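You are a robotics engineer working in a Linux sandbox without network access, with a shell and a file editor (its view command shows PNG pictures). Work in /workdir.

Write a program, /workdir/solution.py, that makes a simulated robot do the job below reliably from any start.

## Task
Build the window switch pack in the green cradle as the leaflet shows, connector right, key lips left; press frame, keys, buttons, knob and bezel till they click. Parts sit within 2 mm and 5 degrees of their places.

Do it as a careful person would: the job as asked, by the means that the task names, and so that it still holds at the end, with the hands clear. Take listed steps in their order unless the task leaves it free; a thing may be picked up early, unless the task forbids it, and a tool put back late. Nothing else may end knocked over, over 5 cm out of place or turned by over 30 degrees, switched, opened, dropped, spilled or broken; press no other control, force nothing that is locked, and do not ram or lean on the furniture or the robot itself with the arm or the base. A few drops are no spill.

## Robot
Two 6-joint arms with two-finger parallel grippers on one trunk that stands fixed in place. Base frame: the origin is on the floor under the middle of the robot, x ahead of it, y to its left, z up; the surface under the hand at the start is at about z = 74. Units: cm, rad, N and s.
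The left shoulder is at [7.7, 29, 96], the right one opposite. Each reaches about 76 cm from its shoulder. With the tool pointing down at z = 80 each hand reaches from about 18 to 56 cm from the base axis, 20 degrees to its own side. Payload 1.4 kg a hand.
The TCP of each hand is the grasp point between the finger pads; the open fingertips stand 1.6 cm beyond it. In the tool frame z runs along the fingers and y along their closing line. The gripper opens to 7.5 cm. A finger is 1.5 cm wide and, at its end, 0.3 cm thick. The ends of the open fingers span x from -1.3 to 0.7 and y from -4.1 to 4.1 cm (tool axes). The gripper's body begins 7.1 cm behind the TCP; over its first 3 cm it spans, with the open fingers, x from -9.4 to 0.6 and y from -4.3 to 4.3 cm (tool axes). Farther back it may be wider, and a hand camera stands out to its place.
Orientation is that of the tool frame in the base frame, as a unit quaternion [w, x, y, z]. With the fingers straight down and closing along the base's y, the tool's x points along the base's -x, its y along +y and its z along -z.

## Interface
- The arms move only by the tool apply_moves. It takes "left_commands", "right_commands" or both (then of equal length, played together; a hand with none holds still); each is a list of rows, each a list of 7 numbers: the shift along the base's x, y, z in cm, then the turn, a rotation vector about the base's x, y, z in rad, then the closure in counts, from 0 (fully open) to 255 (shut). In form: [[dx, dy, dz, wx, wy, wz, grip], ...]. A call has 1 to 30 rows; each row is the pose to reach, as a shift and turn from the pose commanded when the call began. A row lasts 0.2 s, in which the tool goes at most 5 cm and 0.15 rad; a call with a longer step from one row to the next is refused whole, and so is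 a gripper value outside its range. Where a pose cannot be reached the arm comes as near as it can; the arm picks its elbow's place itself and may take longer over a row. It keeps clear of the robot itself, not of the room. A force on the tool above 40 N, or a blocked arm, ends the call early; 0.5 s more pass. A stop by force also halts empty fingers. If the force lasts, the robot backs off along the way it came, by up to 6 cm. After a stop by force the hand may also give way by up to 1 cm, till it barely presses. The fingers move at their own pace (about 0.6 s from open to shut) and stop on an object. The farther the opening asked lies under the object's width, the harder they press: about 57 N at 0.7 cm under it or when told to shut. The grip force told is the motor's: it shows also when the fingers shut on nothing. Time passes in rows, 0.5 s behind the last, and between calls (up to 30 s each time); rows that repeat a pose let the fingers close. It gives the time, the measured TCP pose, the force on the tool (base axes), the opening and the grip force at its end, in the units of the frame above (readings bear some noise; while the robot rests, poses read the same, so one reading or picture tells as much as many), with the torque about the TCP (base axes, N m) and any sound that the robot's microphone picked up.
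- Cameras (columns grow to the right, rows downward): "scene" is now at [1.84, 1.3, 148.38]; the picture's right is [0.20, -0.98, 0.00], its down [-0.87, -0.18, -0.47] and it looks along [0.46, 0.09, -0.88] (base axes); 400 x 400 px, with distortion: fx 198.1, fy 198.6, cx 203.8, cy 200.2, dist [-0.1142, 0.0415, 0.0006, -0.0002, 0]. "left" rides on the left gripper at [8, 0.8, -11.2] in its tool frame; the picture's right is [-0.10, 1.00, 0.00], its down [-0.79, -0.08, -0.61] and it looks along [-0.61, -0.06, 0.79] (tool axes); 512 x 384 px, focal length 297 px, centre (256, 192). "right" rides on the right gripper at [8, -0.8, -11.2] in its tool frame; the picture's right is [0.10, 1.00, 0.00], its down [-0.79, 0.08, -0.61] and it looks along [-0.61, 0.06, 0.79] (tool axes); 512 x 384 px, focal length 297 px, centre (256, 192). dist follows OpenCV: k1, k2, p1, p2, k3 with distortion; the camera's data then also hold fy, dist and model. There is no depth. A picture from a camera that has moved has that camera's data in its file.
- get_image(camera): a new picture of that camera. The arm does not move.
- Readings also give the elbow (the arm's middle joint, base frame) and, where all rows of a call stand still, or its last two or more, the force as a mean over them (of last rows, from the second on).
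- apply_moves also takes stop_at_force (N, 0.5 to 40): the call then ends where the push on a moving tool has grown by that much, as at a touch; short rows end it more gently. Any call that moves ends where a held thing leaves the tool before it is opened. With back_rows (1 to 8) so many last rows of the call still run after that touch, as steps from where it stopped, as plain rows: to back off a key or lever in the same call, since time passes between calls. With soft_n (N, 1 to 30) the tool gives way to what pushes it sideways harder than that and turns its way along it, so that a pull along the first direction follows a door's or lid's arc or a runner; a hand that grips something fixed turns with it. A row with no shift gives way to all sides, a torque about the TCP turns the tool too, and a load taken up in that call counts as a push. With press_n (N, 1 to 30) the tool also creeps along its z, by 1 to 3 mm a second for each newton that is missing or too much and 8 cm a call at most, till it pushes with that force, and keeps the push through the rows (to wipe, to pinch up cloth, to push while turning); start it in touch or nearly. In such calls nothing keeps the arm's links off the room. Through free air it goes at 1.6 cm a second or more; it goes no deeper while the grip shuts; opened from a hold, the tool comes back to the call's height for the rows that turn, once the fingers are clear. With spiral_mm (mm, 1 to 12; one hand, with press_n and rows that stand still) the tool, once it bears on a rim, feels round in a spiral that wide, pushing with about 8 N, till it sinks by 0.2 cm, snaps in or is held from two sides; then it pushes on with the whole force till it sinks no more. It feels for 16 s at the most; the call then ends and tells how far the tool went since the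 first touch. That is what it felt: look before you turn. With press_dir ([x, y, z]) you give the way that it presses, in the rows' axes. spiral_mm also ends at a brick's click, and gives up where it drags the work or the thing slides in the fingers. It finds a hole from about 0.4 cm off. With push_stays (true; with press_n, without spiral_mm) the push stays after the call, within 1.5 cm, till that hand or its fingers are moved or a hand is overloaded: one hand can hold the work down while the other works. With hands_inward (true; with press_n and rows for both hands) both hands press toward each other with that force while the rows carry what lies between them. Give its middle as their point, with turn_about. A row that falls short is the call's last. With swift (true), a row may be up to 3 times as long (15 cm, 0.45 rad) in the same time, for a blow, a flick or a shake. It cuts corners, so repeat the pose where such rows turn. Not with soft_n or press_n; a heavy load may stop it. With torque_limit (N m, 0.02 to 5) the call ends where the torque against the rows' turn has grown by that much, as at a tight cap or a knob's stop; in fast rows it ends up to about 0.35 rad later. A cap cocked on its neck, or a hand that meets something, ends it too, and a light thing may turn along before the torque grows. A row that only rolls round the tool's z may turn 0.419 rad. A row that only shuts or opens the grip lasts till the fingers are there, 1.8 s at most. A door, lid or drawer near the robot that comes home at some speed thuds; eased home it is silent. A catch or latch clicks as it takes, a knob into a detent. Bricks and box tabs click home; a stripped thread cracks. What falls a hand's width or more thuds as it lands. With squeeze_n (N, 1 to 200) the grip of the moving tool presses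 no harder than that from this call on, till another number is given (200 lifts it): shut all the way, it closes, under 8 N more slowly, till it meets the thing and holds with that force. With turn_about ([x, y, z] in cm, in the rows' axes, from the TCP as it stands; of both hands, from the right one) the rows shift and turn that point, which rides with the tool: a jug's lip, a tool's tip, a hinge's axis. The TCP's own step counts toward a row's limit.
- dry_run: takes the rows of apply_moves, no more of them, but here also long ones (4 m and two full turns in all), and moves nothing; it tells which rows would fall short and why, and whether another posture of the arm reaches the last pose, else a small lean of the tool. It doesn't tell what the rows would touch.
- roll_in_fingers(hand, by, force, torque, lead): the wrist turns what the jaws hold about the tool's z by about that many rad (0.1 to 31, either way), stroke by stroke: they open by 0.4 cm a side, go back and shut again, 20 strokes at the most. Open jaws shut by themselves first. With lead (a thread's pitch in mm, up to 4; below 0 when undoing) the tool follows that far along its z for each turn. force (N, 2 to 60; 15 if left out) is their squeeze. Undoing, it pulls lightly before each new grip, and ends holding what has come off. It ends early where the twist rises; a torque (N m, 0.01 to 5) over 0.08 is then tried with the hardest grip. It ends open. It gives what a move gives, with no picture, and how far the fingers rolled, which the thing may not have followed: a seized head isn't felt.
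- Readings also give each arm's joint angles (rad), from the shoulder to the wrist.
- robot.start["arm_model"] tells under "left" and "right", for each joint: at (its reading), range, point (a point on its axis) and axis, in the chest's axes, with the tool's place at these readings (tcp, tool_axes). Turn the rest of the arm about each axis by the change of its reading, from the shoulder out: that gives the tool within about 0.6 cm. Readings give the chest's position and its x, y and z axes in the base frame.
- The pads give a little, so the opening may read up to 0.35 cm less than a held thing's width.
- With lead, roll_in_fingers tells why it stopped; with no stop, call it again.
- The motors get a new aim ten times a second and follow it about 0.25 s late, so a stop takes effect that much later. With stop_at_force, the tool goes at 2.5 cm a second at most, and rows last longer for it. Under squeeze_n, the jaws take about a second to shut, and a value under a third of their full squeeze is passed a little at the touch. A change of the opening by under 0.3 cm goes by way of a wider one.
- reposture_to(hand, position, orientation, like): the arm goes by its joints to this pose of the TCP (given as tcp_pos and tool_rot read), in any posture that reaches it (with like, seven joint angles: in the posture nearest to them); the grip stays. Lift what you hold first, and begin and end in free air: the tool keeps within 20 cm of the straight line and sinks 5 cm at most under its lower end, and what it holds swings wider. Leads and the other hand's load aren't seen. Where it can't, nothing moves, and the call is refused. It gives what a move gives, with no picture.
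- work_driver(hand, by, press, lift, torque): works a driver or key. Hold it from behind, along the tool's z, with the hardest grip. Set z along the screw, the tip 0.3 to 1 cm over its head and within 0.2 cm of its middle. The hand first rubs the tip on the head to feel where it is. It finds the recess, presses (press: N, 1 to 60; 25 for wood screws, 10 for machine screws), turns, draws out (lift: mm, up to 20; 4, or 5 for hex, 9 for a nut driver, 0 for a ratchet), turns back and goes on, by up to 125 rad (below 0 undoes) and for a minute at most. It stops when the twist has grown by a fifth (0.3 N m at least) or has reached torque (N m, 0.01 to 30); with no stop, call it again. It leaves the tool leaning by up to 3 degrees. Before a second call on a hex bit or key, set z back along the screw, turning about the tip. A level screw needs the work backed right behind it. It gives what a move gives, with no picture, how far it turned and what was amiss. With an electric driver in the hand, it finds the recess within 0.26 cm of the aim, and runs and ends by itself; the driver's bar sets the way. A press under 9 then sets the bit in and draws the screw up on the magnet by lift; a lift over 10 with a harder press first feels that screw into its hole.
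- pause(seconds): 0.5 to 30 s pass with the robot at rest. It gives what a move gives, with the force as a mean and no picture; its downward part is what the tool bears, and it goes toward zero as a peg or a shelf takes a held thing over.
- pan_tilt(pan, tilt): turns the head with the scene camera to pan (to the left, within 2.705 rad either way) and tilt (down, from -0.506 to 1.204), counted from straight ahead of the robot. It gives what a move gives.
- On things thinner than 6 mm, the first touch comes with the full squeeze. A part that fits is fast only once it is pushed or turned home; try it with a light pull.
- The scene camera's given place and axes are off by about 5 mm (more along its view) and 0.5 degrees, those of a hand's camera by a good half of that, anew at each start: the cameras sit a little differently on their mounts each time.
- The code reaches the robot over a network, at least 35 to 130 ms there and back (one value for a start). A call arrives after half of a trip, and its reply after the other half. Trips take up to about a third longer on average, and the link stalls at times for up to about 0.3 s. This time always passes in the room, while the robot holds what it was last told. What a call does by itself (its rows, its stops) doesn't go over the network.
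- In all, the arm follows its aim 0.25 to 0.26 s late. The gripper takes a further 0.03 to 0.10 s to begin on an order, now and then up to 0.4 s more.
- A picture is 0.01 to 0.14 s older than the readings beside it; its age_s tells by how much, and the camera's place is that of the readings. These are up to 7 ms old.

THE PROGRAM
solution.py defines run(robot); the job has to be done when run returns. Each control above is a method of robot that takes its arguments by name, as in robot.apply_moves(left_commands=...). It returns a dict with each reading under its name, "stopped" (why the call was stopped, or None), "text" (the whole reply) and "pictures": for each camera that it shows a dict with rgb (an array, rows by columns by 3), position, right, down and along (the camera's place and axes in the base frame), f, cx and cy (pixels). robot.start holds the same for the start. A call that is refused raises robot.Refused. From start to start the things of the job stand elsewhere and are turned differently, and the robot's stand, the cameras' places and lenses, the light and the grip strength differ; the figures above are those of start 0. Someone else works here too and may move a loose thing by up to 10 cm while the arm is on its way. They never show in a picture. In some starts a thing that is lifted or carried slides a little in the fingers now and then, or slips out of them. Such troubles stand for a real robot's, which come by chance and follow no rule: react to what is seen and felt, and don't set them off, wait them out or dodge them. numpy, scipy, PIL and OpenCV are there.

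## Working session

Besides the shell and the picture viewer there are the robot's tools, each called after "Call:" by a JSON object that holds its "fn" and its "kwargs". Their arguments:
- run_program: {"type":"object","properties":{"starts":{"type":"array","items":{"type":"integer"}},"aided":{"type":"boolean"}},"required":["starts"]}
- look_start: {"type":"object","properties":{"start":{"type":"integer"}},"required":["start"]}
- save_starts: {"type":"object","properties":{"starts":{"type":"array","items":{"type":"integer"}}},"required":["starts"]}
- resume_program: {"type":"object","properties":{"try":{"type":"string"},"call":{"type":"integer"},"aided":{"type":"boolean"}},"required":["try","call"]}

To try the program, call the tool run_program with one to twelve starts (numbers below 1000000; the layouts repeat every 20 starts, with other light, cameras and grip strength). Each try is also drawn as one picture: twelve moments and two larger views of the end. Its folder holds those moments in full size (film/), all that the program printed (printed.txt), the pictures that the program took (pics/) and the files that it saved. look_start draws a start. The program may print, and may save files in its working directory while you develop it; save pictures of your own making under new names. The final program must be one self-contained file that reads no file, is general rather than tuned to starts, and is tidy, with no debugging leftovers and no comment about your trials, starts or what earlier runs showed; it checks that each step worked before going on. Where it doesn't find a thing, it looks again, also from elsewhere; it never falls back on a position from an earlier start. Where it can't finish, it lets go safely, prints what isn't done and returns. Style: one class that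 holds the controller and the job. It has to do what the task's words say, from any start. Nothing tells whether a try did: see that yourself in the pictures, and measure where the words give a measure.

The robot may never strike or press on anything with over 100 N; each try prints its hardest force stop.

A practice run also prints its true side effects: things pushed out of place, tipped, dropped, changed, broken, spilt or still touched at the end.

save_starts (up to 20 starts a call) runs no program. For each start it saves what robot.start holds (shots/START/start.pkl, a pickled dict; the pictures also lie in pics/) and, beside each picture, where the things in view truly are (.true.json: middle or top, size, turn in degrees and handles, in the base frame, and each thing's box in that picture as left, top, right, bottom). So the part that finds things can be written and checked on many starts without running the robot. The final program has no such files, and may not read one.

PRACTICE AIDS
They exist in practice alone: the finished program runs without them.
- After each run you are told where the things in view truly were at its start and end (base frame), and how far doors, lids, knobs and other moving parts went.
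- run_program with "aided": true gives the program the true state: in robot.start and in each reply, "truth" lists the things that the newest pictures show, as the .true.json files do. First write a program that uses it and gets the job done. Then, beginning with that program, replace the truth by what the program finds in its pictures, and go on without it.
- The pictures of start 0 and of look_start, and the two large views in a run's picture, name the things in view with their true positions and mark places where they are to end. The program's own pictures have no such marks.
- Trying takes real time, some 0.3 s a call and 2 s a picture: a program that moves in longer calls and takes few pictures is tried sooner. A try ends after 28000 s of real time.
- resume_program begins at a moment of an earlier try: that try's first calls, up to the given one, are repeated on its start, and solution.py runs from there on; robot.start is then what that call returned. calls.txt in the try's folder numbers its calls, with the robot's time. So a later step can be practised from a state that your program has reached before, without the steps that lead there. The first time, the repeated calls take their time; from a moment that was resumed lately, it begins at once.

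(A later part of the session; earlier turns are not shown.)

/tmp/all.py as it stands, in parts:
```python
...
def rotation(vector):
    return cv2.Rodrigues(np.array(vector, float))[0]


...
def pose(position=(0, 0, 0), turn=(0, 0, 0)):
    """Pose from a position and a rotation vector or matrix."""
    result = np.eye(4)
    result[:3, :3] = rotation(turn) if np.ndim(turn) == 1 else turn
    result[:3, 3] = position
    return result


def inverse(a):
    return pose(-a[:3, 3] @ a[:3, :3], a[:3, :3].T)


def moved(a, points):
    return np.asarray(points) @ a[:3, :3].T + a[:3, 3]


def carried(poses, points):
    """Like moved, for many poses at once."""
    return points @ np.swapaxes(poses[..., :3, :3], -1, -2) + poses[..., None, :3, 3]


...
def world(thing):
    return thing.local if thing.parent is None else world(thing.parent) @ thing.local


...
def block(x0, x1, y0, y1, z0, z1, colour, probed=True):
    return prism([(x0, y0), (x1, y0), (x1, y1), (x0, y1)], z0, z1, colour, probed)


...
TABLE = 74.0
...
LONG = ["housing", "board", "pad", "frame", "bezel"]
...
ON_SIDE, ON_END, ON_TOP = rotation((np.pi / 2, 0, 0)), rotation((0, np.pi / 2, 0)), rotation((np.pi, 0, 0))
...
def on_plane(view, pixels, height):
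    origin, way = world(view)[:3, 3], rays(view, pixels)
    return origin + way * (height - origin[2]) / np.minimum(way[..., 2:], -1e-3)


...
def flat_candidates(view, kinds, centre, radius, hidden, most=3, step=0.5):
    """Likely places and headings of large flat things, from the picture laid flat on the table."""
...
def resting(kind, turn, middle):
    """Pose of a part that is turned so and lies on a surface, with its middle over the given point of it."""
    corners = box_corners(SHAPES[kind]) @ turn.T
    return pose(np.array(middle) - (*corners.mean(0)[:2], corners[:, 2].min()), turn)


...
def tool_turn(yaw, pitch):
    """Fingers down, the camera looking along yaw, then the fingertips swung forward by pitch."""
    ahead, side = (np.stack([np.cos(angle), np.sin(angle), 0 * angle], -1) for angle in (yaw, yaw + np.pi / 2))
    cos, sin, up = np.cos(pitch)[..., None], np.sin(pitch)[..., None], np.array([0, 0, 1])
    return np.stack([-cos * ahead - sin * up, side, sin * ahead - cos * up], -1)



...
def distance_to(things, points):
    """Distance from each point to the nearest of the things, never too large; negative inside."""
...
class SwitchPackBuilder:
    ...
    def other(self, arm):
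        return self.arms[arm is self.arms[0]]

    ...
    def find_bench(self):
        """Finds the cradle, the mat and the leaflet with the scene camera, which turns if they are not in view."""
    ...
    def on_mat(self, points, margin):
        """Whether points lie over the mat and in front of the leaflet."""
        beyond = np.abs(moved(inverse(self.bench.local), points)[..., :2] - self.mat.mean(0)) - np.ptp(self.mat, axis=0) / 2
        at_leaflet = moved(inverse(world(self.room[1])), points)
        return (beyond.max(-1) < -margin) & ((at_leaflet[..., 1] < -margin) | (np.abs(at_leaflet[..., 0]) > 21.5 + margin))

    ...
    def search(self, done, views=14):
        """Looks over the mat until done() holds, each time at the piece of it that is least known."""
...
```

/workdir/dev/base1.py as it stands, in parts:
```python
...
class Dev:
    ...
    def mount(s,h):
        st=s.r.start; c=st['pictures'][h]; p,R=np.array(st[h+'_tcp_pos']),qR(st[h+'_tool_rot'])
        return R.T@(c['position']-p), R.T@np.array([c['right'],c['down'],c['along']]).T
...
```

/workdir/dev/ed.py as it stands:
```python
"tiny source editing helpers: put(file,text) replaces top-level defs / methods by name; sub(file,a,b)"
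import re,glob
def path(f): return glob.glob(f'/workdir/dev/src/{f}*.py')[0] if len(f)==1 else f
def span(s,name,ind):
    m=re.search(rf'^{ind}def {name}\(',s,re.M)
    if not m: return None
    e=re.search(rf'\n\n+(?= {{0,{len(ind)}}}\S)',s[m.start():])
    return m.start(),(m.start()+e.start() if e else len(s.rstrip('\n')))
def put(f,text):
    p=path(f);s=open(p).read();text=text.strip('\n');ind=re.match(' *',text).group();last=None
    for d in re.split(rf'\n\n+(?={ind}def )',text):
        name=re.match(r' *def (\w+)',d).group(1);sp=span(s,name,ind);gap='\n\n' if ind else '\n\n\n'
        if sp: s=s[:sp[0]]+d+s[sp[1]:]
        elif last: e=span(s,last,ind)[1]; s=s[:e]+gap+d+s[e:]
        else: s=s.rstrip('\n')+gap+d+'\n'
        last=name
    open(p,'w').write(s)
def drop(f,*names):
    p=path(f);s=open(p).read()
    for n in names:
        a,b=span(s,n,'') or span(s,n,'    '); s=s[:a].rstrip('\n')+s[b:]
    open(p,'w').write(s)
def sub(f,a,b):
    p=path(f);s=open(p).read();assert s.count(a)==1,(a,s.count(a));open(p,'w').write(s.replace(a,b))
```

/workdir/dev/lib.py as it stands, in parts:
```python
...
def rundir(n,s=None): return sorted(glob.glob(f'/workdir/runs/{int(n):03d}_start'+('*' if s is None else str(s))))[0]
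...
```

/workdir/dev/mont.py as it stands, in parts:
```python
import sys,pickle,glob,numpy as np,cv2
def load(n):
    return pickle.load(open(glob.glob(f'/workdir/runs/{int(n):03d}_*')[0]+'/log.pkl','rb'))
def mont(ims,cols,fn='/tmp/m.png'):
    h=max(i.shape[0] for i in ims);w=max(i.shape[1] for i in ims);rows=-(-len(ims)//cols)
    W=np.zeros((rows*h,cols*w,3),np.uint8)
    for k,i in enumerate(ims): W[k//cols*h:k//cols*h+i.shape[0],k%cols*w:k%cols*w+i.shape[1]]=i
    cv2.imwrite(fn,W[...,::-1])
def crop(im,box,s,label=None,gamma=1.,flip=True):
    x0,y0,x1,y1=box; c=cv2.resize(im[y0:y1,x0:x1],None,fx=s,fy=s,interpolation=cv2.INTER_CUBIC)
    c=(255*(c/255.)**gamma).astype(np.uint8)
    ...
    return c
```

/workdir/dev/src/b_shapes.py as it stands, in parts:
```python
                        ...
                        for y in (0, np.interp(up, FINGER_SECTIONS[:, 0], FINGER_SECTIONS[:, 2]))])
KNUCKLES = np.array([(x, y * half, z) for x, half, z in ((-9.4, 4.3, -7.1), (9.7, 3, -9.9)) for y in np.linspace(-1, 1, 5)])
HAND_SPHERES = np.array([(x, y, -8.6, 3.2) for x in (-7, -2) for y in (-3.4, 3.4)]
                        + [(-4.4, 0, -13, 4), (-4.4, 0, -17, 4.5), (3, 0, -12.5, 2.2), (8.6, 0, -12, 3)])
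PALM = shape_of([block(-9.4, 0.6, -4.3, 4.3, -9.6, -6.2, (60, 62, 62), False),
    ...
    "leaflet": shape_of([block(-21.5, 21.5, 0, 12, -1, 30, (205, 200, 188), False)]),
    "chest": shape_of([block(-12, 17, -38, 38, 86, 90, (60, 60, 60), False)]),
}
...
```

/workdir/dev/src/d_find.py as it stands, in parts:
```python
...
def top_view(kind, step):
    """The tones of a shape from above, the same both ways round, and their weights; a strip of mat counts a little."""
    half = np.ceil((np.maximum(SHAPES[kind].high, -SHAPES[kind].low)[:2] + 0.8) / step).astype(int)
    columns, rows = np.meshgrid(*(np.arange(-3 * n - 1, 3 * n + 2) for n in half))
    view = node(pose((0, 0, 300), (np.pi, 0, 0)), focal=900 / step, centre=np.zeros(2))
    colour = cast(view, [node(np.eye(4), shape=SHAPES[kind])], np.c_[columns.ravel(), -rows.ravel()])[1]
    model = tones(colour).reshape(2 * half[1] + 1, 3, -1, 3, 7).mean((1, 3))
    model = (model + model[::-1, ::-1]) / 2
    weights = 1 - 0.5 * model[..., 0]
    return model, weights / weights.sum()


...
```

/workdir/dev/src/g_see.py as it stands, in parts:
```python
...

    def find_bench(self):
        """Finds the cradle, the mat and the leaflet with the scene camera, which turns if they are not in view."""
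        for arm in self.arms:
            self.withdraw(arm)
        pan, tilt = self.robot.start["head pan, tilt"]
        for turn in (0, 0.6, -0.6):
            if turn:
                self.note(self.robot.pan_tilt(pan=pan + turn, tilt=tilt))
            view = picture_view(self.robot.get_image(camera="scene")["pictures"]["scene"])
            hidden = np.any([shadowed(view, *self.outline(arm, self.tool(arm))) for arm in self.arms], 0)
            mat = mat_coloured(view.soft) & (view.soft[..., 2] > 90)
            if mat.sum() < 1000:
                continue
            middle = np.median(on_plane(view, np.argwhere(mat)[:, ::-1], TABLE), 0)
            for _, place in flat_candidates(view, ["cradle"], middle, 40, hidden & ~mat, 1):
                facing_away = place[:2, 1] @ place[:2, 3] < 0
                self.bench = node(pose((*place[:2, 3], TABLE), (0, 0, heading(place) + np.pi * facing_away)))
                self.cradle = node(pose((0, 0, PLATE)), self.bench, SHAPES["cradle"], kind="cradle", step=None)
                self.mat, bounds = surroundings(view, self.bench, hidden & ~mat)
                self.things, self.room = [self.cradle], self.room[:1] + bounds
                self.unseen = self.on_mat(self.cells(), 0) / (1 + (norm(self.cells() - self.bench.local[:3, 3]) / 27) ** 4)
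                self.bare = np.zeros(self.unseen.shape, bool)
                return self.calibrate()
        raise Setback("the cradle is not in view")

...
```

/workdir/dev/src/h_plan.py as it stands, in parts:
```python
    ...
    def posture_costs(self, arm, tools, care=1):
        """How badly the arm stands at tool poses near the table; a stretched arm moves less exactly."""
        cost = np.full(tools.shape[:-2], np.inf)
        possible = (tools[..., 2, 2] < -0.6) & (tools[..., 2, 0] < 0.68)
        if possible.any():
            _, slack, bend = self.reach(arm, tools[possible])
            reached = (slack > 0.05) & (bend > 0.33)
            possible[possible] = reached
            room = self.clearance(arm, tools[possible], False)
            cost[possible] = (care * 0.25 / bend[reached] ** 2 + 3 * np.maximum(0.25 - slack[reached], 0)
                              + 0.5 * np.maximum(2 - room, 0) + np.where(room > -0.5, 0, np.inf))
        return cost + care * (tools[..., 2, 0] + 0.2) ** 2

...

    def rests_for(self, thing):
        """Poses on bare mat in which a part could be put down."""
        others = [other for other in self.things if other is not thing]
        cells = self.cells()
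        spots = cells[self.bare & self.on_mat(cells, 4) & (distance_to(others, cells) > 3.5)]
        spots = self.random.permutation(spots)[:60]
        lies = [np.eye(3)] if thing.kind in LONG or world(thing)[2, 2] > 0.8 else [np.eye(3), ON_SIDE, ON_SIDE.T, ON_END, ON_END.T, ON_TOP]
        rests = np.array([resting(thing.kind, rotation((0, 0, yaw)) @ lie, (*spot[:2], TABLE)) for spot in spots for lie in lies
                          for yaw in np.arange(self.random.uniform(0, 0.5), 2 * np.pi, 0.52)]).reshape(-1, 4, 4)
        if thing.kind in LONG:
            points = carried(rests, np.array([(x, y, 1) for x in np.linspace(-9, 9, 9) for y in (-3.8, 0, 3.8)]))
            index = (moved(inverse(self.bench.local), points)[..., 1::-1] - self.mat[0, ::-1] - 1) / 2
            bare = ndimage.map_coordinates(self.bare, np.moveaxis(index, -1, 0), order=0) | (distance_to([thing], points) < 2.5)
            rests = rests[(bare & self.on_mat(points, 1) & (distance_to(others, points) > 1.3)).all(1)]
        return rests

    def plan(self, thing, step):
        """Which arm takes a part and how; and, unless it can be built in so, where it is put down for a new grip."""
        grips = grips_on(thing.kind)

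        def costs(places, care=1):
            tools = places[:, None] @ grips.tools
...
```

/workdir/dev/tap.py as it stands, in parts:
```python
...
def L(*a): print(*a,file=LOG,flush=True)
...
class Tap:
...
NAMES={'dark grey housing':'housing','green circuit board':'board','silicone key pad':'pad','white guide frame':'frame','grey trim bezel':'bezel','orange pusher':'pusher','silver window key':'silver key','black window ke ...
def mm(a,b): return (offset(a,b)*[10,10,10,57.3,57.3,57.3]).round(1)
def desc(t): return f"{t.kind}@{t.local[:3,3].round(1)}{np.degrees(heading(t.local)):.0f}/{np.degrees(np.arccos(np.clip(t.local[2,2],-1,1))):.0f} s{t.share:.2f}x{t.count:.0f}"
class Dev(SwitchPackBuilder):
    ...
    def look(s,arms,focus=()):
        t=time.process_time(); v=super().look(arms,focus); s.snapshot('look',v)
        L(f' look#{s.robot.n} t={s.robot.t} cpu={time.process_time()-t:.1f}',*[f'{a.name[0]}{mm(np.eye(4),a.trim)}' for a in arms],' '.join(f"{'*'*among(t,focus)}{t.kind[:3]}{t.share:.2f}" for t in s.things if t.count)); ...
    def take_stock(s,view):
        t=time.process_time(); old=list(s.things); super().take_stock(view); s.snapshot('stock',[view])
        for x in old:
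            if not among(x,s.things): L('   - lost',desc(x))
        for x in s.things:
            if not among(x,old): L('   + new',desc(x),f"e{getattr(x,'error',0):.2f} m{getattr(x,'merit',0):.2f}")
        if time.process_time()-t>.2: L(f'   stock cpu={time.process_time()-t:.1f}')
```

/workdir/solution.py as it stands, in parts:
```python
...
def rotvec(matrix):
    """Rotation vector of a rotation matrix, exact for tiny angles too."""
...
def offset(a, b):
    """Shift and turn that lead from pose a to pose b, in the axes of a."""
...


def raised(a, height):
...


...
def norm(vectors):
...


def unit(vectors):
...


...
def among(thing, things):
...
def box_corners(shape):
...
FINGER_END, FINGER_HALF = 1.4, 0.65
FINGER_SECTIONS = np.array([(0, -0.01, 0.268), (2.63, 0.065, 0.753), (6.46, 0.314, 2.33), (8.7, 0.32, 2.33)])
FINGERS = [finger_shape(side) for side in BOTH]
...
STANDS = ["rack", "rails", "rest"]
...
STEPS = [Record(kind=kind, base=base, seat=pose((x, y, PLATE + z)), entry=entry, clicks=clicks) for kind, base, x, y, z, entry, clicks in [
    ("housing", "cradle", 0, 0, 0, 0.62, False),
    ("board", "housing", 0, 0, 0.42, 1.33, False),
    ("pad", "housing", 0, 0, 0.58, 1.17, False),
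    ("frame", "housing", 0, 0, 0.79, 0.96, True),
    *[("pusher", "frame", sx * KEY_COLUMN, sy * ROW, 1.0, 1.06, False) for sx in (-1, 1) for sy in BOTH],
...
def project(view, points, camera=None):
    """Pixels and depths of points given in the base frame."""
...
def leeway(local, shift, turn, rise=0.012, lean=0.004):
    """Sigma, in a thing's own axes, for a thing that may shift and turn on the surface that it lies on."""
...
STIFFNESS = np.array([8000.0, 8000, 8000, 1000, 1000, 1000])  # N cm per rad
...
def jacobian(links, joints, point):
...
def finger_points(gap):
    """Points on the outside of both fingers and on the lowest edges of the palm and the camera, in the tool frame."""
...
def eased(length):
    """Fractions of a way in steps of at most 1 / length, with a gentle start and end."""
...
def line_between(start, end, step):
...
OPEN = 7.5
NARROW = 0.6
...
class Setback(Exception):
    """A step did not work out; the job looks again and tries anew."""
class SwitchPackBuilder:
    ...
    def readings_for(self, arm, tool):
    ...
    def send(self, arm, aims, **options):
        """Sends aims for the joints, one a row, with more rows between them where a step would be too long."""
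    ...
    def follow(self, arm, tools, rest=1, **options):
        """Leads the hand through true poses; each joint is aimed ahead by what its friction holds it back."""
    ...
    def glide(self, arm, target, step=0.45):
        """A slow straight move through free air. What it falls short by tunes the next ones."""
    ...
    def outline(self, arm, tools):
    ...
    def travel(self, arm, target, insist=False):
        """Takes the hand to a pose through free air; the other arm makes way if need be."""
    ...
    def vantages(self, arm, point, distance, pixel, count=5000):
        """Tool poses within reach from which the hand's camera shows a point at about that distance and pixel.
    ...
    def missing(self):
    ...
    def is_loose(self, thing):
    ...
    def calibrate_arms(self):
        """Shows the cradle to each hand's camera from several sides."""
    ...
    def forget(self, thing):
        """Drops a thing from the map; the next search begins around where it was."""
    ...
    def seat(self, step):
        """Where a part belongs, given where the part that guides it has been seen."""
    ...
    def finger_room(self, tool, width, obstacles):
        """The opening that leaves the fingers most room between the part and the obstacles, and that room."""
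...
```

Call:
{"fn": "run_program", "kwargs": {"starts": [0], "aided": true}}

```text
start 0: the program ran to its end; ended at 10 s after 40 calls; force stops 0; side effects: none; picture: runs/013_start0/film.png
truly, at the start (base frame, cm): dark grey housing middle [48.8, 21.3, 74.9], turned -50.0 degrees; green circuit board middle [36.4, 23.7, 75.4], turned -47.0 degrees; silicone key pad middle [30.8, 15.3, 75.5], turned -49.0 degrees; orange pusher middle [54.9, -10.3, 75.0], turned 49.0 degrees; orange pusher middle [61.3, -17.2, 75.0], turned -13.0 degrees; orange pusher middle [50.1, -7.4, 75.0], turned 111.0 degrees; orange pusher middle [37.4, -8.1, 75.0], turned -38.0 degrees; white guide frame middle [24.7, 11.5, 75.7], turned -48.0 degrees; silver window key middle [59.9, 8.5, 74.9], turned -61.0 degrees; silver window key middle [64.5, -4.9, 74.9], turned -56.0 degrees; black window key middle [59.0, -0.6, 74.9], turned -62.0 degrees; black window key middle [58.5, -6.1, 74.9], turned -75.0 degrees; red push button middle [39.2, -1.1, 74.7], turned 80.0 degrees; blue push button middle [32.5, 0.3, 74.7], turned -71.0 degrees; green push button middle [30.1, 2.6, 74.7], turned -155.0 degrees; black mirror knob middle [47.8, -13.2, 75.0], turned 45.0 degrees
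truly, at the end (base frame, cm): dark grey housing middle [48.8, 21.3, 74.9], turned -50.0 degrees; green circuit board middle [36.4, 23.7, 75.4], turned -47.0 degrees; silicone key pad middle [30.8, 15.3, 75.5], turned -49.0 degrees; orange pusher middle [61.3, -17.2, 75.0], turned -13.0 degrees; orange pusher middle [50.1, -7.4, 75.0], turned 111.0 degrees; orange pusher middle [37.4, -8.1, 75.0], turned -38.0 degrees; white guide frame middle [24.7, 11.5, 75.7], turned -48.0 degrees; silver window key middle [59.9, 8.5, 74.9], turned -61.0 degrees; silver window key middle [64.5, -4.9, 74.9], turned -56.0 degrees; black window key middle [59.0, -0.6, 74.9], turned -62.0 degrees; black window key middle [58.5, -6.1, 74.9], turned -75.0 degrees; red push button middle [39.2, -1.1, 74.7], turned 80.0 degrees; blue push button middle [32.5, 0.3, 74.7], turned -71.0 degrees; green push button middle [30.1, 2.6, 74.7], turned -155.0 degrees; black mirror knob middle [47.8, -13.2, 75.0], turned 45.0 degrees; grey trim bezel middle [71.0, 0.3, 74.7], turned -67.0 degrees
```

```bash
cd /workdir/dev; head -c 500 ../runs/013_start0/log.txt; echo; python - <<'EOF'
from lib import *
import re
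for l in open(rundir(13)+'/log.txt'):
    yaw,y,z,p=map(float,l.split()[:4]);m=re.search(r'\(row (\d+): ([^;]*)',l)
    if not m: print(l[:60].strip());continue
    x=35-.8*(int(m.group(1))-1.5);T=pose((x,y,z),tool_turn(np.radians(yaw),np.radians(p)))
    print(int(yaw),z,int(p),round(x,1),m.group(2)[-22:],'cam',moved(T,(8,.8,-11.2))[::2].round(1))
EOF
```

```text
-35 19 76.5 -35 row 23, 24, 25, 26, 27, 28, 29, 30 (row 23: the arm would meet the robot's body; short by 1.0 cm and 0.0 rad; no clear posture reaches the last pose from here)
-35 19 76.5 -20 row 22, 23, 24, 25, 26, 27, 28, 29, 30 (row 22: the arm would meet the robot's body; short by 1.0 cm and 0.0 rad; no clear posture reaches the last pose from here)
-35 19 76.5 -10 row 21, 22, 23, 24, 25, 26, 27, 28, 29, 30 (row 21: the arm would meet the robot's body; short by 0.8 cm and 0.0 rad; no clear p
-35 76.5 -35 17.8  meet the robot's body cam [18.2 90.3]
-35 76.5 -20 18.6  meet the robot's body cam [16.  89.8]
-35 76.5 -10 19.4  meet the robot's body cam [15.  88.9]
-35 76.5 0 20.2  meet the robot's body cam [14.1 87.7]
-35 76.5 10 25.0  meet the robot's body cam [17.4 86.1]
-35 76.5 20 27.4  meet the robot's body cam [18.6 84.3]
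-35 76.5 30 28.2  meet the robot's body cam [18.4 82.2]
-35 76.5 40 29.0  meet the robot's body cam [18.5 79.9]
-35 76.5 50 29.0 (1 is at the shoulder) cam [18.2 77.6]
-35 81.0 -35 19.4  meet the robot's body cam [19.8 94.8]
-35 81.0 -20 19.4  meet the robot's body cam [16.8 94.3]
-35 81.0 -10 19.4  meet the robot's body cam [15.  93.4]
-35 81.0 0 20.2  meet the robot's body cam [14.1 92.2]
-35 81.0 10 21.0  meet the robot's body cam [13.4 90.6]
-35 81.0 20 21.8  meet the robot's body cam [13.  88.8]
-35 81.0 30 26.6  meet the robot's body cam [16.8 86.7]
-35 81.0 40 29.0  meet the robot's body cam [18.5 84.4]
-35 81.0 50 29.8  meet the robot's body cam [19.  82.1]
-80 76.5 -35 21.8  meet the robot's body cam [22.6 90.3]
-80 76.5 -20 21.8  meet the robot's body cam [21.9 89.8]
-80 76.5 -10 22.6  meet the robot's body cam [22.4 88.9]
-80 76.5 0 22.6  meet the robot's body cam [22.  87.7]
-80 76.5 10 22.6  meet the robot's body cam [21.7 86.1]
-80 76.5 20 22.6  meet the robot's body cam [21.4 84.3]
-80 76.5 30 23.4  meet the robot's body cam [22.  82.2]
-80 76.5 40 23.4  meet the robot's body cam [21.9 79.9]
-80 76.5 50 23.4  meet the robot's body cam [21.8 77.6]
0 76.5 -35 35.4 (1 is at the shoulder) cam [35.3 90.3]
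0 76.5 -20 16.2  meet the robot's body cam [12.5 89.8]
0 76.5 -10 16.2  meet the robot's body cam [10.3 88.9]
0 76.5 0 17.0  meet the robot's body cam [ 9.  87.7]
0 76.5 10 27.4  meet the robot's body cam [17.6 86.1]
0 76.5 20 29.8  meet the robot's body cam [18.5 84.3]
0 76.5 30 31.4  meet the robot's body cam [18.9 82.2]
0 76.5 40 32.2  meet the robot's body cam [18.9 79.9]
0 76.5 50 30.6  meet the robot's body cam [16.9 77.6]
```

```bash
cd /workdir/dev; python - <<'EOF'
from ed import *
sub('b','block(-12, 17, -38, 38, 86, 90,','block(-12, 16.5, -42, 42, 79, 85.3,')
sub('b','(3, 0, -12.5, 2.2), (8.6, 0, -12, 3)','(3.5, 0, -12.5, 1.6), (8.3, 0, -11.6, 1.9)')
sub('b','(9.7, 3, -9.9)','(9.5, 2, -10)')
sub('h','+ 0.5 * np.maximum(2 - room, 0) + np.where(room > -0.5, 0, np.inf))','+ np.maximum(1.3 - room, 0) + np.where(room > 0.2, 0, np.inf))')
sub('d','    weights = 1 - 0.5 * model[..., 0]\n','    weights = model @ (0.5, 1, 1, 6, 1, 1, 1)\n')
EOF
python pl.py 0 1 2 3 4 5 6 7 8 9 > /tmp/o1 2>&1 & python pl.py 10 11 12 13 14 15 16 17 18 19 >/tmp/o2 2>&1; wait; cat /tmp/o1 /tmp/o2 | cut -c1-230
```

```text
Traceback (most recent call last):
  File "/workdir/dev/pl.py", line 36, in <module>
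    if 'NONE' in d or c>3 or t.kind in LONG: out.append(f"{t.kind[:3]}:{d}({c:.1f})")
                                                                            ^
NameError: name 'c' is not defined
10 [ 45. -34.] hou:r20(1.3) boa:r10(0.5) pad:r10(0.4) fra:r10(0.4) bez:r25(1.3) 3s
11 [51.  7.] hou:l20(0.7) boa:l25(0.7) pad:l25(0.7) fra:NONE(0.7) sil:r34l20(4.2) bla:l34l30(3.3) bez:l45(1.7) 3s
12 [49.  8.] hou:l20(0.7) boa:l20(0.7) pad:l20(1.1) fra:l-0(7.0) sil:r49l20(3.5) 4s
13 [49.  7.] hou:l20(0.7) boa:l20(0.7) pad:l20(0.7) fra:l-0l20(4.3) bla:l50(4.5) blu:l50l30(3.5) bez:r40l30(3.2) 3s
14 [47. 10.] hou:l15(0.6) boa:l20(0.5) pad:l10(0.6) fra:l-5(3.8) bla:r34l20(3.3) 3s
15 [52. 10.] hou:l15(1.2) boa:l25(0.8) pad:l25(1.3) fra:l10(2.1) sil:r49l25(3.6) bla:l40l25(3.1) blu:l40l35(4.8) bez:l50l25(3.5) 3s
16 [48. 12.] hou:l15(0.6) boa:l20(0.7) pad:l10(0.7) fra:l-5(4.0) bez:l30(1.0) 3s
17 [ 30. -37.] hou:NONE(1.0) boa:NONE(1.0) pad:NONE(1.0) pus:NONE(1.0) pus:NONE(1.0) pus:NONE(1.0) pus:NONE(1.0) fra:NONE(1.0) sil:NONE(1.0) sil:NONE(1.0) bla:NONE(1.0) bla:NONE(1.0) red:NONE(1.0) blu:NONE(1.0) gre:NONE(1.0) kno:N
18 [ 45. -36.] hou:NONE(1.0) boa:NONE(1.0) pad:NONE(1.0) pus:NONE(1.0) pus:NONE(1.0) fra:NONE(1.0) sil:NONE(1.0) sil:NONE(1.0) bla:NONE(1.0) bla:NONE(1.0) red:NONE(1.0) blu:NONE(1.0) gre:NONE(1.0) kno:NONE(1.0) bez:NONE(1.0) 1s
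19 [47. 12.] hou:l15(0.6) boa:l-0(5.9) pad:l-0(1.3) fra:l5(0.9) bez:l45NONE(7.1) 4s
```

```bash
cd /workdir/dev; python - <<'EOF'
from ed import *
put('h','''
    def rests_for(self, thing):
        """Poses in which a part could be put down: on bare mat or, for the flat parts, on the rails."""
        others, cells = [other for other in self.things if other is not thing], self.cells()
        bare = (self.bare | (distance_to([thing], cells) < 2.5) | (distance_to(others, cells) < 2.5)) & self.on_mat(cells, 1)
        spots = self.random.permutation(cells[ndimage.binary_erosion(bare) & (distance_to(others, cells) > 3.3)])
        tumbled = thing.kind not in LONG and world(thing)[2, 2] < 0.8
        turns = [resting(thing.kind, rotation((0, 0, yaw)) @ lie, (0, 0, 0)) for yaw in np.radians(np.arange(0, 360, 15))
                 for lie in [np.eye(3), ON_SIDE, ON_SIDE.T, ON_END, ON_END.T, ON_TOP][:6 if tumbled else 1]]
        rests = (np.array([pose((*spot[:2], TABLE)) for spot in spots]).reshape(-1, 1, 4, 4) @ turns).reshape(-1, 4, 4)
        if thing.kind in LONG:
            footprint = np.array([(x, y, 0.5) for x in np.linspace(thing.shape.low[0], thing.shape.high[0], 12) for y in (-3, -1, 1, 3)])
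            points = carried(rests, footprint)
            index = (moved(inverse(self.bench.local), points)[..., 1::-1] - self.mat[0, ::-1] - 1) / 2
            free = ndimage.map_coordinates(bare, np.moveaxis(index, -1, 0), order=0) & (distance_to(others, points - (0, 0, 0.3)) > 1)
            on_rails = [world(rails) @ pose((0, y, rails.shape.high[2]), (0, 0, yaw)) for rails in others for y in (-3.5, 0, 3.5)
                        for yaw in (0, np.pi) if rails.kind == "rails"]
            on_rails = [rest for rest in on_rails if distance_to([other for other in others if other.kind != "rails"], moved(rest, footprint)).min() > 1]
            return np.array(on_rails + list(self.random.permutation(rests[free.all(1)])[:800]))
        return self.random.permutation(rests)[:4000 if tumbled else 800]
''')
sub('d','(0.5, 1, 1, 6, 1, 1, 1)','(0.5, 1, 1, 3, 1, 1, 1)')
sub('g','''            middle = np.median(on_plane(view, np.argwhere(mat)[:, ::-1], TABLE), 0)
            for _, place in flat_candidates(view, ["cradle"], middle, 40, hidden & ~mat, 1):''','''            pixels = np.argwhere(ndimage.binary_opening(mat, np.ones((5, 5))))[:, ::-1]
            within = cv2.fillConvexPoly(np.zeros(mat.shape, np.uint8), cv2.convexHull(pixels.astype(np.int32)), 1) > 0
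            middle = np.median(on_plane(view, pixels, TABLE), 0)
            for _, place in flat_candidates(view, ["cradle"], middle, 40, hidden & ~mat | ~within)[choice:]:''')
sub('g','def find_bench(self):','def find_bench(self, choice=0):')
sub('pl.py',"d='';","d='';c=0;")
EOF
python pl.py 0 1 2 3 4 5 6 7 8 9 > /tmp/o1 2>&1 & python pl.py 10 11 12 13 14 15 16 17 18 19 >/tmp/o2 2>&1; wait; cat /tmp/o1 /tmp/o2 | cut -c1-170
```

```text
0 [51.  7.] hou:l20(0.8) boa:l25(0.8) pad:l25(0.7) fra:l-0l20(3.8) sil:r49l25(3.6) 8s
1 [ 45. -11.] hou:l35(2.0) boa:r35(1.3) pad:r20(0.7) fra:r20(0.6) 5s
2 [52. 18.] hou:l20(0.7) boa:l20(0.6) pad:l20(0.6) fra:l-0(3.9) gre:l30(6.5) 4s
3 [47. 11.] hou:l15(0.5) boa:l20(0.7) pad:l5(1.0) fra:r-0l10(3.3) bez:l40(1.4) 5s
4 [54. 11.] hou:l25(0.9) boa:l25(0.8) pad:l25(0.8) pus:r45l25(3.1) fra:l20(0.9) bez:l50l30l35(8.6) 5s
5 [ 51. -30.] hou:r35(2.3) boa:r15(0.8) pad:r10(0.7) fra:r10(0.6) bez:r30r10(3.1) 5s
6 [46.  7.] hou:l-5(2.2) boa:l-0(1.0) pad:l-0(0.9) fra:l10(2.4) sil:l35l-0(3.1) red:l40l30(4.3) kno:l50l20(3.3) 12s
7 [ 55. -10.] hou:l40r-5(5.2) boa:l15r-5(8.3) pad:r40(2.3) fra:r35(2.0) bez:r40r35(4.6) 10s
8 [49.  8.] hou:l15l20(2.2) boa:l20(0.6) pad:l20(0.6) pus:r49l49l20(5.6) fra:l-0l15(3.7) sil:r49l20(3.6) bez:l40l15(3.4) 9s
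9 [50.  7.] hou:l10l20(2.3) boa:l25(0.7) pad:l25(0.7) fra:l-0l15(3.9) blu:l20l35(3.1) bez:l45(2.6) 6s
10 [ 46. -35.] hou:r20(1.3) boa:r10(0.5) pad:r10(0.4) fra:r10(0.4) bez:r25(1.3) 3s
11 [51.  7.] hou:l20(0.7) boa:l25(0.7) pad:l25(0.7) fra:r-5l20(4.1) sil:r34l20(4.2) bla:l34l30(3.3) bez:l45(1.7) 6s
12 [49.  8.] hou:l20(0.7) boa:l20(0.7) pad:l25(0.9) fra:l-0(7.7) sil:r49l20(3.5) 5s
13 [49.  7.] hou:l20(0.7) boa:l20(0.7) pad:l20(0.6) fra:l-0l15(3.8) bla:l50(4.5) red:l45l15(3.1) blu:l50l30(3.4) bez:r40l25(3.1) 5s
14 [47. 10.] hou:l15(0.6) boa:l20(0.5) pad:l10(0.6) fra:l-5(4.0) bla:r34l20(3.3) 4s
15 [53. 11.] hou:l15(1.2) boa:l25(0.8) pad:l25(1.3) fra:l10(2.1) sil:r49l20(3.7) bla:l40l30(3.1) blu:l40l35(5.0) bez:l50l25(3.4) 5s
16 [47. 12.] hou:l15(0.5) boa:l20(0.7) pad:l10(0.6) fra:l-5(3.6) bez:l30(1.0) 4s
17 [49.  9.] hou:l20(0.7) boa:l20(0.6) pad:l15(1.6) fra:l-0(5.4) sil:l49l20(3.9) sil:r49l20(4.0) bla:r40l25(3.0) 5s
18 [46. 11.] hou:l15(0.5) boa:l20(0.5) pad:l10(0.8) fra:r-0l10(3.4) sil:l50(5.8) blu:l40(3.0) bez:l25(0.8) 4s
19 [47. 12.] hou:l15(0.6) boa:l-0(6.0) pad:l-0(1.3) fra:l5(0.9) bez:l35r10l20(4.1) 7s
```

```bash
cd /workdir/dev; cat > src/i_job.py <<'EOF'

    # ---------------------------------------------------------------------------------------------------- handling

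    def set_fingers(self, arm, opening):
        """Opens or shuts the fingers while friction holds the arm where it is."""
        arm.opening = opening
        self.send(arm, [arm.joints + 0.3 * arm.lead * self.friction(arm, arm.joints)] * 5)

    def aiming(self, arm, target, point, side, turn, lean):
        """The way a point of the hand goes per cm of height when the shoulder alone lifts it, and a measure for settle
        that tells how far from the target the hand would come down that way.
        """
        way = jacobian(arm.links, self.readings_for(arm, target), moved(target, point))[:3, 1]
        measure = np.diag([1 / side, 1 / side, 1, 1 / lean, 1 / lean, 1 / turn])
        measure[:2, 2] = -way[:2] / way[2] / side
        return way / way[2], measure

    def sink(self, arm, point, depth):
        """Lowers a point of the hand by the shoulder alone, which leaves the other joints exactly where they are."""
        lever = jacobian(arm.links, arm.joints, moved(self.tool(arm), point))[2, 1]
        friction, shoulder = self.friction(arm, arm.joints), np.eye(6)[1]
        arm.lead[1] = 1
        start = arm.joints + arm.lead * friction * (0.5, 1, 0, 0.25, 0.5, 0.5) + shoulder * arm.drag[0]
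        self.send(arm, [start - shoulder * depth / lever * part for part in [*eased(depth / 0.15), 1]])

    def press(self, arm, target, point, force):
        """Moves straight to the target and bears down with a point of the hand; all joints give way evenly."""
        aims, lead = [], arm.lead
        tools = line_between(self.tool(arm), target, 0.2)
        loads = np.r_[np.zeros(len(tools)), np.linspace(0, force, 2 + int(force / 3))[1:], force]
        last = arm.joints
        for tool, load in zip([*tools, *[target] * len(loads)], loads):
            joints = self.readings_for(arm, tool)
            lever = jacobian(arm.links, joints, moved(tool, point))[2]
            lead, last = np.clip(lead + (joints - last) / 0.002, -1, 1), joints
            aims.append(joints + lead * self.friction(arm, joints) * (0.5, 1, 1, 1, 0.5, 0.5) - lever * load / STIFFNESS)
        self.send(arm, aims)
        arm.lead, lowest = lead, self.tool(arm)
        self.send(arm, [(aims[-1] + arm.joints) / 2, arm.joints])
        return lowest

    def lift_off(self, arm, height):
        start = self.tool(arm)
        self.follow(arm, line_between(start, raised(start, height), 0.7))

    def pick(self, plan):
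        """Looks closely at the part, takes it and lifts it."""
        arm, thing = plan.arm, plan.thing
        obstacles = [other for other in self.things if other is not thing]
        arm.opening, _ = self.finger_room(world(thing) @ plan.grip, plan.width, obstacles)
        planned = world(thing)
        self.travel(arm, raised(planned @ plan.grip, 2.6))
        thing.sigma = np.maximum(thing.sigma, leeway(thing.local, 0.3, 0.05))
        self.take_stock(*self.look([arm], [thing]))
        change = offset(planned, world(thing))
        if not among(thing, self.things) or thing.share < 0.5 or norm(change[:3]) > 1.2 or norm(change[3:]) > 0.3:
            raise Setback(f"the {thing.kind} is not where it was")
        target = world(thing) @ plan.grip
        self.failures.append((arm, target))
        arm.opening, room = self.finger_room(target, plan.width, [other for other in self.things if other is not thing])
        top = moved(world(thing), box_corners(thing.shape))[:, 2].max()
        above = np.clip(top + 0.3 - moved(target, finger_points(0))[:, 2].min(), 0.6, 1.3)
        side = np.clip(0.4 * room, 0.07, 0.2)
        for height in (above, 0):
            self.glide(arm, raised(target, height))
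            self.settle(arm, raised(target, height), FINGERTIP, np.diag([1 / side, 1 / side, 1, 20, 20, 25]), 3)
        for _ in range(2):
            high = moved(self.tool(arm), FINGERTIP)[2] - moved(target, FINGERTIP)[2]
            if high > 0.12:
                self.sink(arm, FINGERTIP, high)
        self.set_fingers(arm, 0)
        if not -0.4 < arm.gap - plan.width < 0.25:
            raise Setback(f"the fingers have not caught the {thing.kind}")
        self.take_hold(arm, plan)
        self.lift_off(arm, 1.3)
        beneath = self.room[0].shape.high[0] + 1 - moved(self.tool(arm) @ thing.local, box_corners(thing.shape))[:, 0].min()
        if beneath > 0:
            self.glide(arm, pose((beneath, 0, 0)) @ self.tool(arm))
        self.check_hold(arm, [arm])
        self.failures.pop()

    def take_hold(self, arm, plan):
        """Hangs the part on the hand, squared and centred by the fingers."""
        thing, meant = plan.thing, inverse(plan.grip)
        found = inverse(self.tool(arm)) @ world(thing) @ plan.grip
        shift = moved(found, FINGERTIP) * (1, 0, 1)
        thing.local = pose(shift, rotvec(found[:3, :3]) * (0, 1, 0)) @ pose(-FINGERTIP) @ meant
        squeezed = np.abs(thing.local[1, :3]) > 0.7
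        thing.play = np.r_[np.where(squeezed, 0.03, 0.15), np.where(squeezed, 0.06, 0.015)]
        thing.parent, arm.held = arm.hand, thing

    def check_hold(self, arm, arms, focus=(), looseness=1.0):
        """Measures how the part sits in the fingers."""
        thing = arm.held
        for widening in (looseness, 3):
            thing.sigma = thing.play * widening
            self.look(arms, [thing, *focus])
            if thing.share > 0.55:
                return
        raise Setback(f"the {thing.kind} has slipped")

    def let_go(self, arm, opening):
        """Opens the fingers; the part belongs to the bench again."""
        thing, arm.held = arm.held, None
        thing.parent, thing.local = self.bench, inverse(self.bench.local) @ self.tool(arm) @ thing.local
        self.set_fingers(arm, min(opening, OPEN))
        return thing

    def put_down(self, plan):
        """Puts the held part down for a new grip."""
        arm, thing = plan.arm, plan.thing
        self.travel(arm, raised(plan.rest @ plan.grip, 1.5))
        self.check_hold(arm, [arm])
        target = plan.rest @ plan.grip
        lowest = moved(target @ thing.local, box_corners(thing.shape))[:, 2].min()
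        target = raised(target, moved(plan.rest, box_corners(thing.shape))[:, 2].min() - lowest)
        self.glide(arm, raised(target, -0.1), 0.3)
        self.let_go(arm, plan.width + 1.5)
        thing.local = inverse(self.bench.local) @ pose((*world(thing)[:2, 3], plan.rest[2, 3]), plan.rest[:3, :3])
        thing.sigma = leeway(thing.local, 0.3, 0.08)
        self.lift_off(arm, 3)
        self.take_stock(*self.look([arm], [thing]))

    def fetch(self, step):
        """Gets a part for the step into a hand, held so that it can be built in. Returns the last plan."""
        def candidates():
            return [thing for thing in self.things if self.is_loose(thing) and thing.kind == step.kind]

        for _ in range(5):
            if not self.search(candidates):
                raise Setback(f"no {step.kind} is to be seen")
            plans = [plan for plan in (self.plan(thing, step) for thing in candidates()) if plan]
            if not plans:
                for thing in candidates():
                    self.forget(thing)
                raise Setback(f"the {step.kind} is out of reach")
            plan = min(plans, key=lambda plan: plan.cost)
            self.pick(plan)
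            if plan.rest is None:
                return plan
            self.put_down(plan)
        raise Setback(f"no good grip on the {step.kind}")

    # ---------------------------------------------------------------------------------------------------- building

    def watch(self, worker, tool, point):
        """Brings the other hand's camera to where it sees a point from the side while the worker is at a pose."""
        arm = self.other(worker)
        tools, sights, cost = self.vantages(arm, point, 21, (256, 95), 15000)
        here = self.tool(arm)
        eye = here @ arm.mount.local
        pixel, depth = project(Record(focal=297, centre=np.array([256, 192])), point, eye)
        if depth > 0 and (np.abs(pixel - (256, 90)) < (190, 60)).all():
            tools, sights = np.concatenate([tools, [here]]), np.vstack([sights, unit(eye[:3, 3] - point)])
            cost = np.r_[cost, 8 * np.log(norm(eye[:3, 3] - point) / 21) ** 2 - 0.3]
        centres, radii = self.outline(worker, np.array([tool, raised(tool, 4)]))
        centres, radii = centres.reshape(-1, 3), np.tile(radii, 2)
        own, own_radii = self.outline(arm, tools)
        room = ((norm(own[:, :, None] - centres) - radii).min(2) - own_radii).min(1)
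        along = np.clip(sights @ (centres - point).T, 0, 25)
        blocked = (radii - norm(point + sights[:, None] * along[..., None] - centres))[:, radii > 1.7].max(1)
        own_sight = unit(moved(tool, worker.mount.local[:3, 3]) - point)
        cost = (cost + np.maximum(5.5 - room, 0) + np.maximum(blocked + 1, 0) + 3 * (sights @ own_sight) ** 4
                + 8 * np.maximum(0.5 - sights[:, 2], 0))
        arm.opening = NARROW
        if norm(offset(here, tools[cost.argmin()])) > 1e-3 or arm.gap > NARROW + 0.5:
            self.travel(arm, tools[cost.argmin()])

    def insert(self, plan, step):
        """Brings the held part over its place by what both cameras show, and sets it in."""
        arm, thing = plan.arm, plan.thing
        guides = [other for other in self.things if other is self.cradle or other.kind == step.base and other.step]
        long = step.kind in LONG

        def target(height):
            return raised(self.seat(step), height) @ inverse(thing.local)

        self.watch(arm, target(step.entry), self.seat(step)[:3, 3] + (0, 0, step.entry))
        self.travel(arm, target(step.entry + 2))
        self.check_hold(arm, self.arms, guides)
        way, measure = self.aiming(arm, target(step.entry), thing.local[:3, 3], 0.05, *((0.009, 0.03) if long else (0.04, 0.07)))
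        for round_number in range(6):
            hover, point = pose(0.3 * way) @ target(step.entry), thing.local[:3, 3]
            miss = moved(hover, point) - moved(self.tool(arm), point)
            if round_number and self.settle(arm, hover, point, measure, 0) < 1 + 0.15 * round_number:
                break
            if norm(miss) > 0.35 or miss[2] > 0.2:
                self.glide(arm, hover, 0.3)
            self.settle(arm, hover, point, measure, 4)
            self.check_hold(arm, self.arms, guides, 0.3)
        point = thing.local[:3, 3]
        self.sink(arm, point, moved(self.tool(arm), point)[2] - self.seat(step)[2, 3] - step.entry + 0.2)
        return point

    def home(self, plan, step):
        arm, thing = plan.arm, plan.thing
        point = thing.local[:3, 3]
        lowest = self.press(arm, self.seat(step) @ inverse(thing.local), point, 3)
        return lowest
EOF
python - <<'EOF'
from ed import *
sub('b','FINGER_SECTIONS = ','FINGERTIP = np.array([0, 0, FINGER_END - 0.3])\nFINGER_SECTIONS = ')
sub('tap.py',"    def take_stock(s,view):","""    def plan(s,t,st):
        p=super().plan(t,st); L('plan',desc(t),p and (p.arm.name,round(-np.degrees(np.arcsin((world(t)@p.grip)[2,0]))),round(float(p.cost),1),p.rest is not None)); return p
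    def settle(s,arm,target,point,m,tries=8):
        n=s.robot.n;e=lambda:((moved(s.tool(arm),point)-moved(target,point))*10).round(1);a=e();r=super().settle(arm,target,point,m,tries);L(f'   settle#{n}',a,*([s.robot.n-n,e()] if s.robot.n>n else []),round(r,1));return r
    def rel(s,arm,step): return mm(s.seat(step),s.tool(arm)@arm.held.local)
    def take_stock(s,view):""")
sub('tap.py',"""' '.join(f"{'*'*among(t,focus)}{t.kind[:3]}{t.share:.2f}" for t in s.things if t.count))""","""' '.join(f"{'*'*among(t,focus)}{t.kind[:3]}{t.share:.2f}" for t in s.things if t.count and (among(t,focus) or t.share<.6)),*[f'held{mm(a.held.prior,a.held.local)}' for a in arms if a.held])""")
sub('tap.py',"            odd={k","            if out.get('truth'): s.truth=out['truth']\n            odd={k")
EOF
cat > e11.py <<'EOF'
def run(robot):
    t=Tap(robot); b=Dev(t)
    def tr(th):
        c=[x for x in t.truth if NAMES.get(x['name'])==th.kind]
        if c: x=min(c,key=lambda x:norm(x['centre']-world(th)[:3,3]));return x['centre'],x['yaw'],x['tilt'],x['foot_top_z']
    try:
        b.find_bench(); b.calibrate_arms()
        b.search(lambda:not set(b.missing())-set(STANDS),8); L('missing',b.missing())
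        for step in STEPS:
            L('=====',step.kind,t.n)
            for k in range(3):
                try: plan=b.fetch(step);break
                except Setback as e: L('SETBACK',e);assert not any(a.held for a in b.arms)
            arm,th=plan.arm,plan.thing;L('gap',arm.gap,plan.width)
            point=b.insert(plan,step);L('sunk',b.rel(arm,step))
            T=b.seat(step)@inverse(th.local)
            for f in ([2,6,11,17,24] if step.clicks else [2]):
                lo=b.press(arm,raised(T,.4*(step.kind in('board','pad'))),point,f);L('press',f,t.n,mm(b.seat(step),lo@th.local),b.rel(arm,step)[2])
            th.sigma=th.play;b.look(b.arms,[th]);L('seen',mm(b.seat(step),world(th)),tr(th))
            b.let_go(arm,plan.width+(.35 if 'key' in step.kind else .8));b.lift_off(arm,3)
            th.local=inverse(b.bench.local)@b.seat(step);th.step=step;b.built.append(th);th.sigma=np.array([.1,.1,.2,.03,.03,.03])
            b.look(b.arms,[th]);L('BUILT',step.kind,mm(b.seat(step),world(th)),round(th.share,2),tr(th))
            if step.kind=='frame': b.things=[x for x in b.things if x.kind not in('board','pad')]
    except Exception: L(traceback.format_exc()); print('EXC')
EOF
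cat src/*.py tap.py e11.py > ../solution.py
```

```text
(no output)
```

Call:
{"fn": "run_program", "kwargs": {"starts": [10], "aided": true}}

```text
start 10: the program ran to its end; ended at 365 s after 219 calls; force stops 0; side effects: wp pusher is still touched; picture: runs/014_start10/film.png
truly, at the start (base frame, cm): dark grey housing middle [56.0, -13.1, 74.9], turned -89.0 degrees; green circuit board middle [46.9, -14.5, 75.4], turned -98.0 degrees; silicone key pad middle [37.3, -12.5, 75.5], turned -89.0 degrees; orange pusher middle [36.5, -45.3, 75.0], turned -75.0 degrees; orange pusher middle [29.3, -63.0, 75.0], turned 19.0 degrees; orange pusher middle [31.2, -34.7, 75.0], turned 123.0 degrees; orange pusher middle [25.0, -54.1, 75.0], turned 151.0 degrees; white guide frame middle [30.5, -13.3, 75.7], turned -88.0 degrees; silver window key middle [45.1, -45.7, 74.9], turned -95.0 degrees; silver window key middle [48.2, -53.7, 74.9], turned -91.0 degrees; black window key middle [44.2, -53.6, 74.9], turned -77.0 degrees; black window key middle [28.1, -45.2, 74.9], turned -109.0 degrees; red push button middle [30.1, -27.1, 74.7], turned -120.0 degrees; green push button middle [40.1, -33.5, 74.7], turned -158.0 degrees; black mirror knob middle [40.7, -45.7, 75.0], turned -11.0 degrees; grey trim bezel middle [56.8, -45.5, 74.7], turned -90.0 degrees
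truly, at the end (base frame, cm): dark grey housing middle [46.0, -35.2, 75.7], turned -90.0 degrees; silicone key pad middle [46.0, -34.5, 75.8], turned -90.0 degrees; orange pusher middle [36.5, -45.3, 75.0], turned -75.0 degrees; orange pusher middle [29.3, -63.0, 75.0], turned 19.0 degrees; orange pusher middle [47.4, -32.3, 78.0], turned 0.0 degrees; orange pusher middle [25.0, -54.1, 75.0], turned 151.0 degrees; white guide frame middle [46.0, -34.5, 76.7], turned -90.0 degrees; silver window key middle [45.1, -45.7, 74.9], turned -95.0 degrees; silver window key middle [48.2, -53.7, 74.9], turned -91.0 degrees; black window key middle [28.1, -45.2, 74.9], turned -109.0 degrees; blue push button middle [54.8, -24.9, 74.7], turned 134.0 degrees; green push button middle [40.1, -33.5, 74.7], turned -158.0 degrees; black mirror knob middle [40.7, -45.7, 75.0], turned -11.0 degrees; grey trim bezel middle [56.8, -45.5, 74.7], turned -90.0 degrees; leaflet middle [72.7, -46.0, 87.3], turned -95.0 degrees; grey tray middle [41.8, 12.5, 75.1], turned -90.0 degrees
EXC
```

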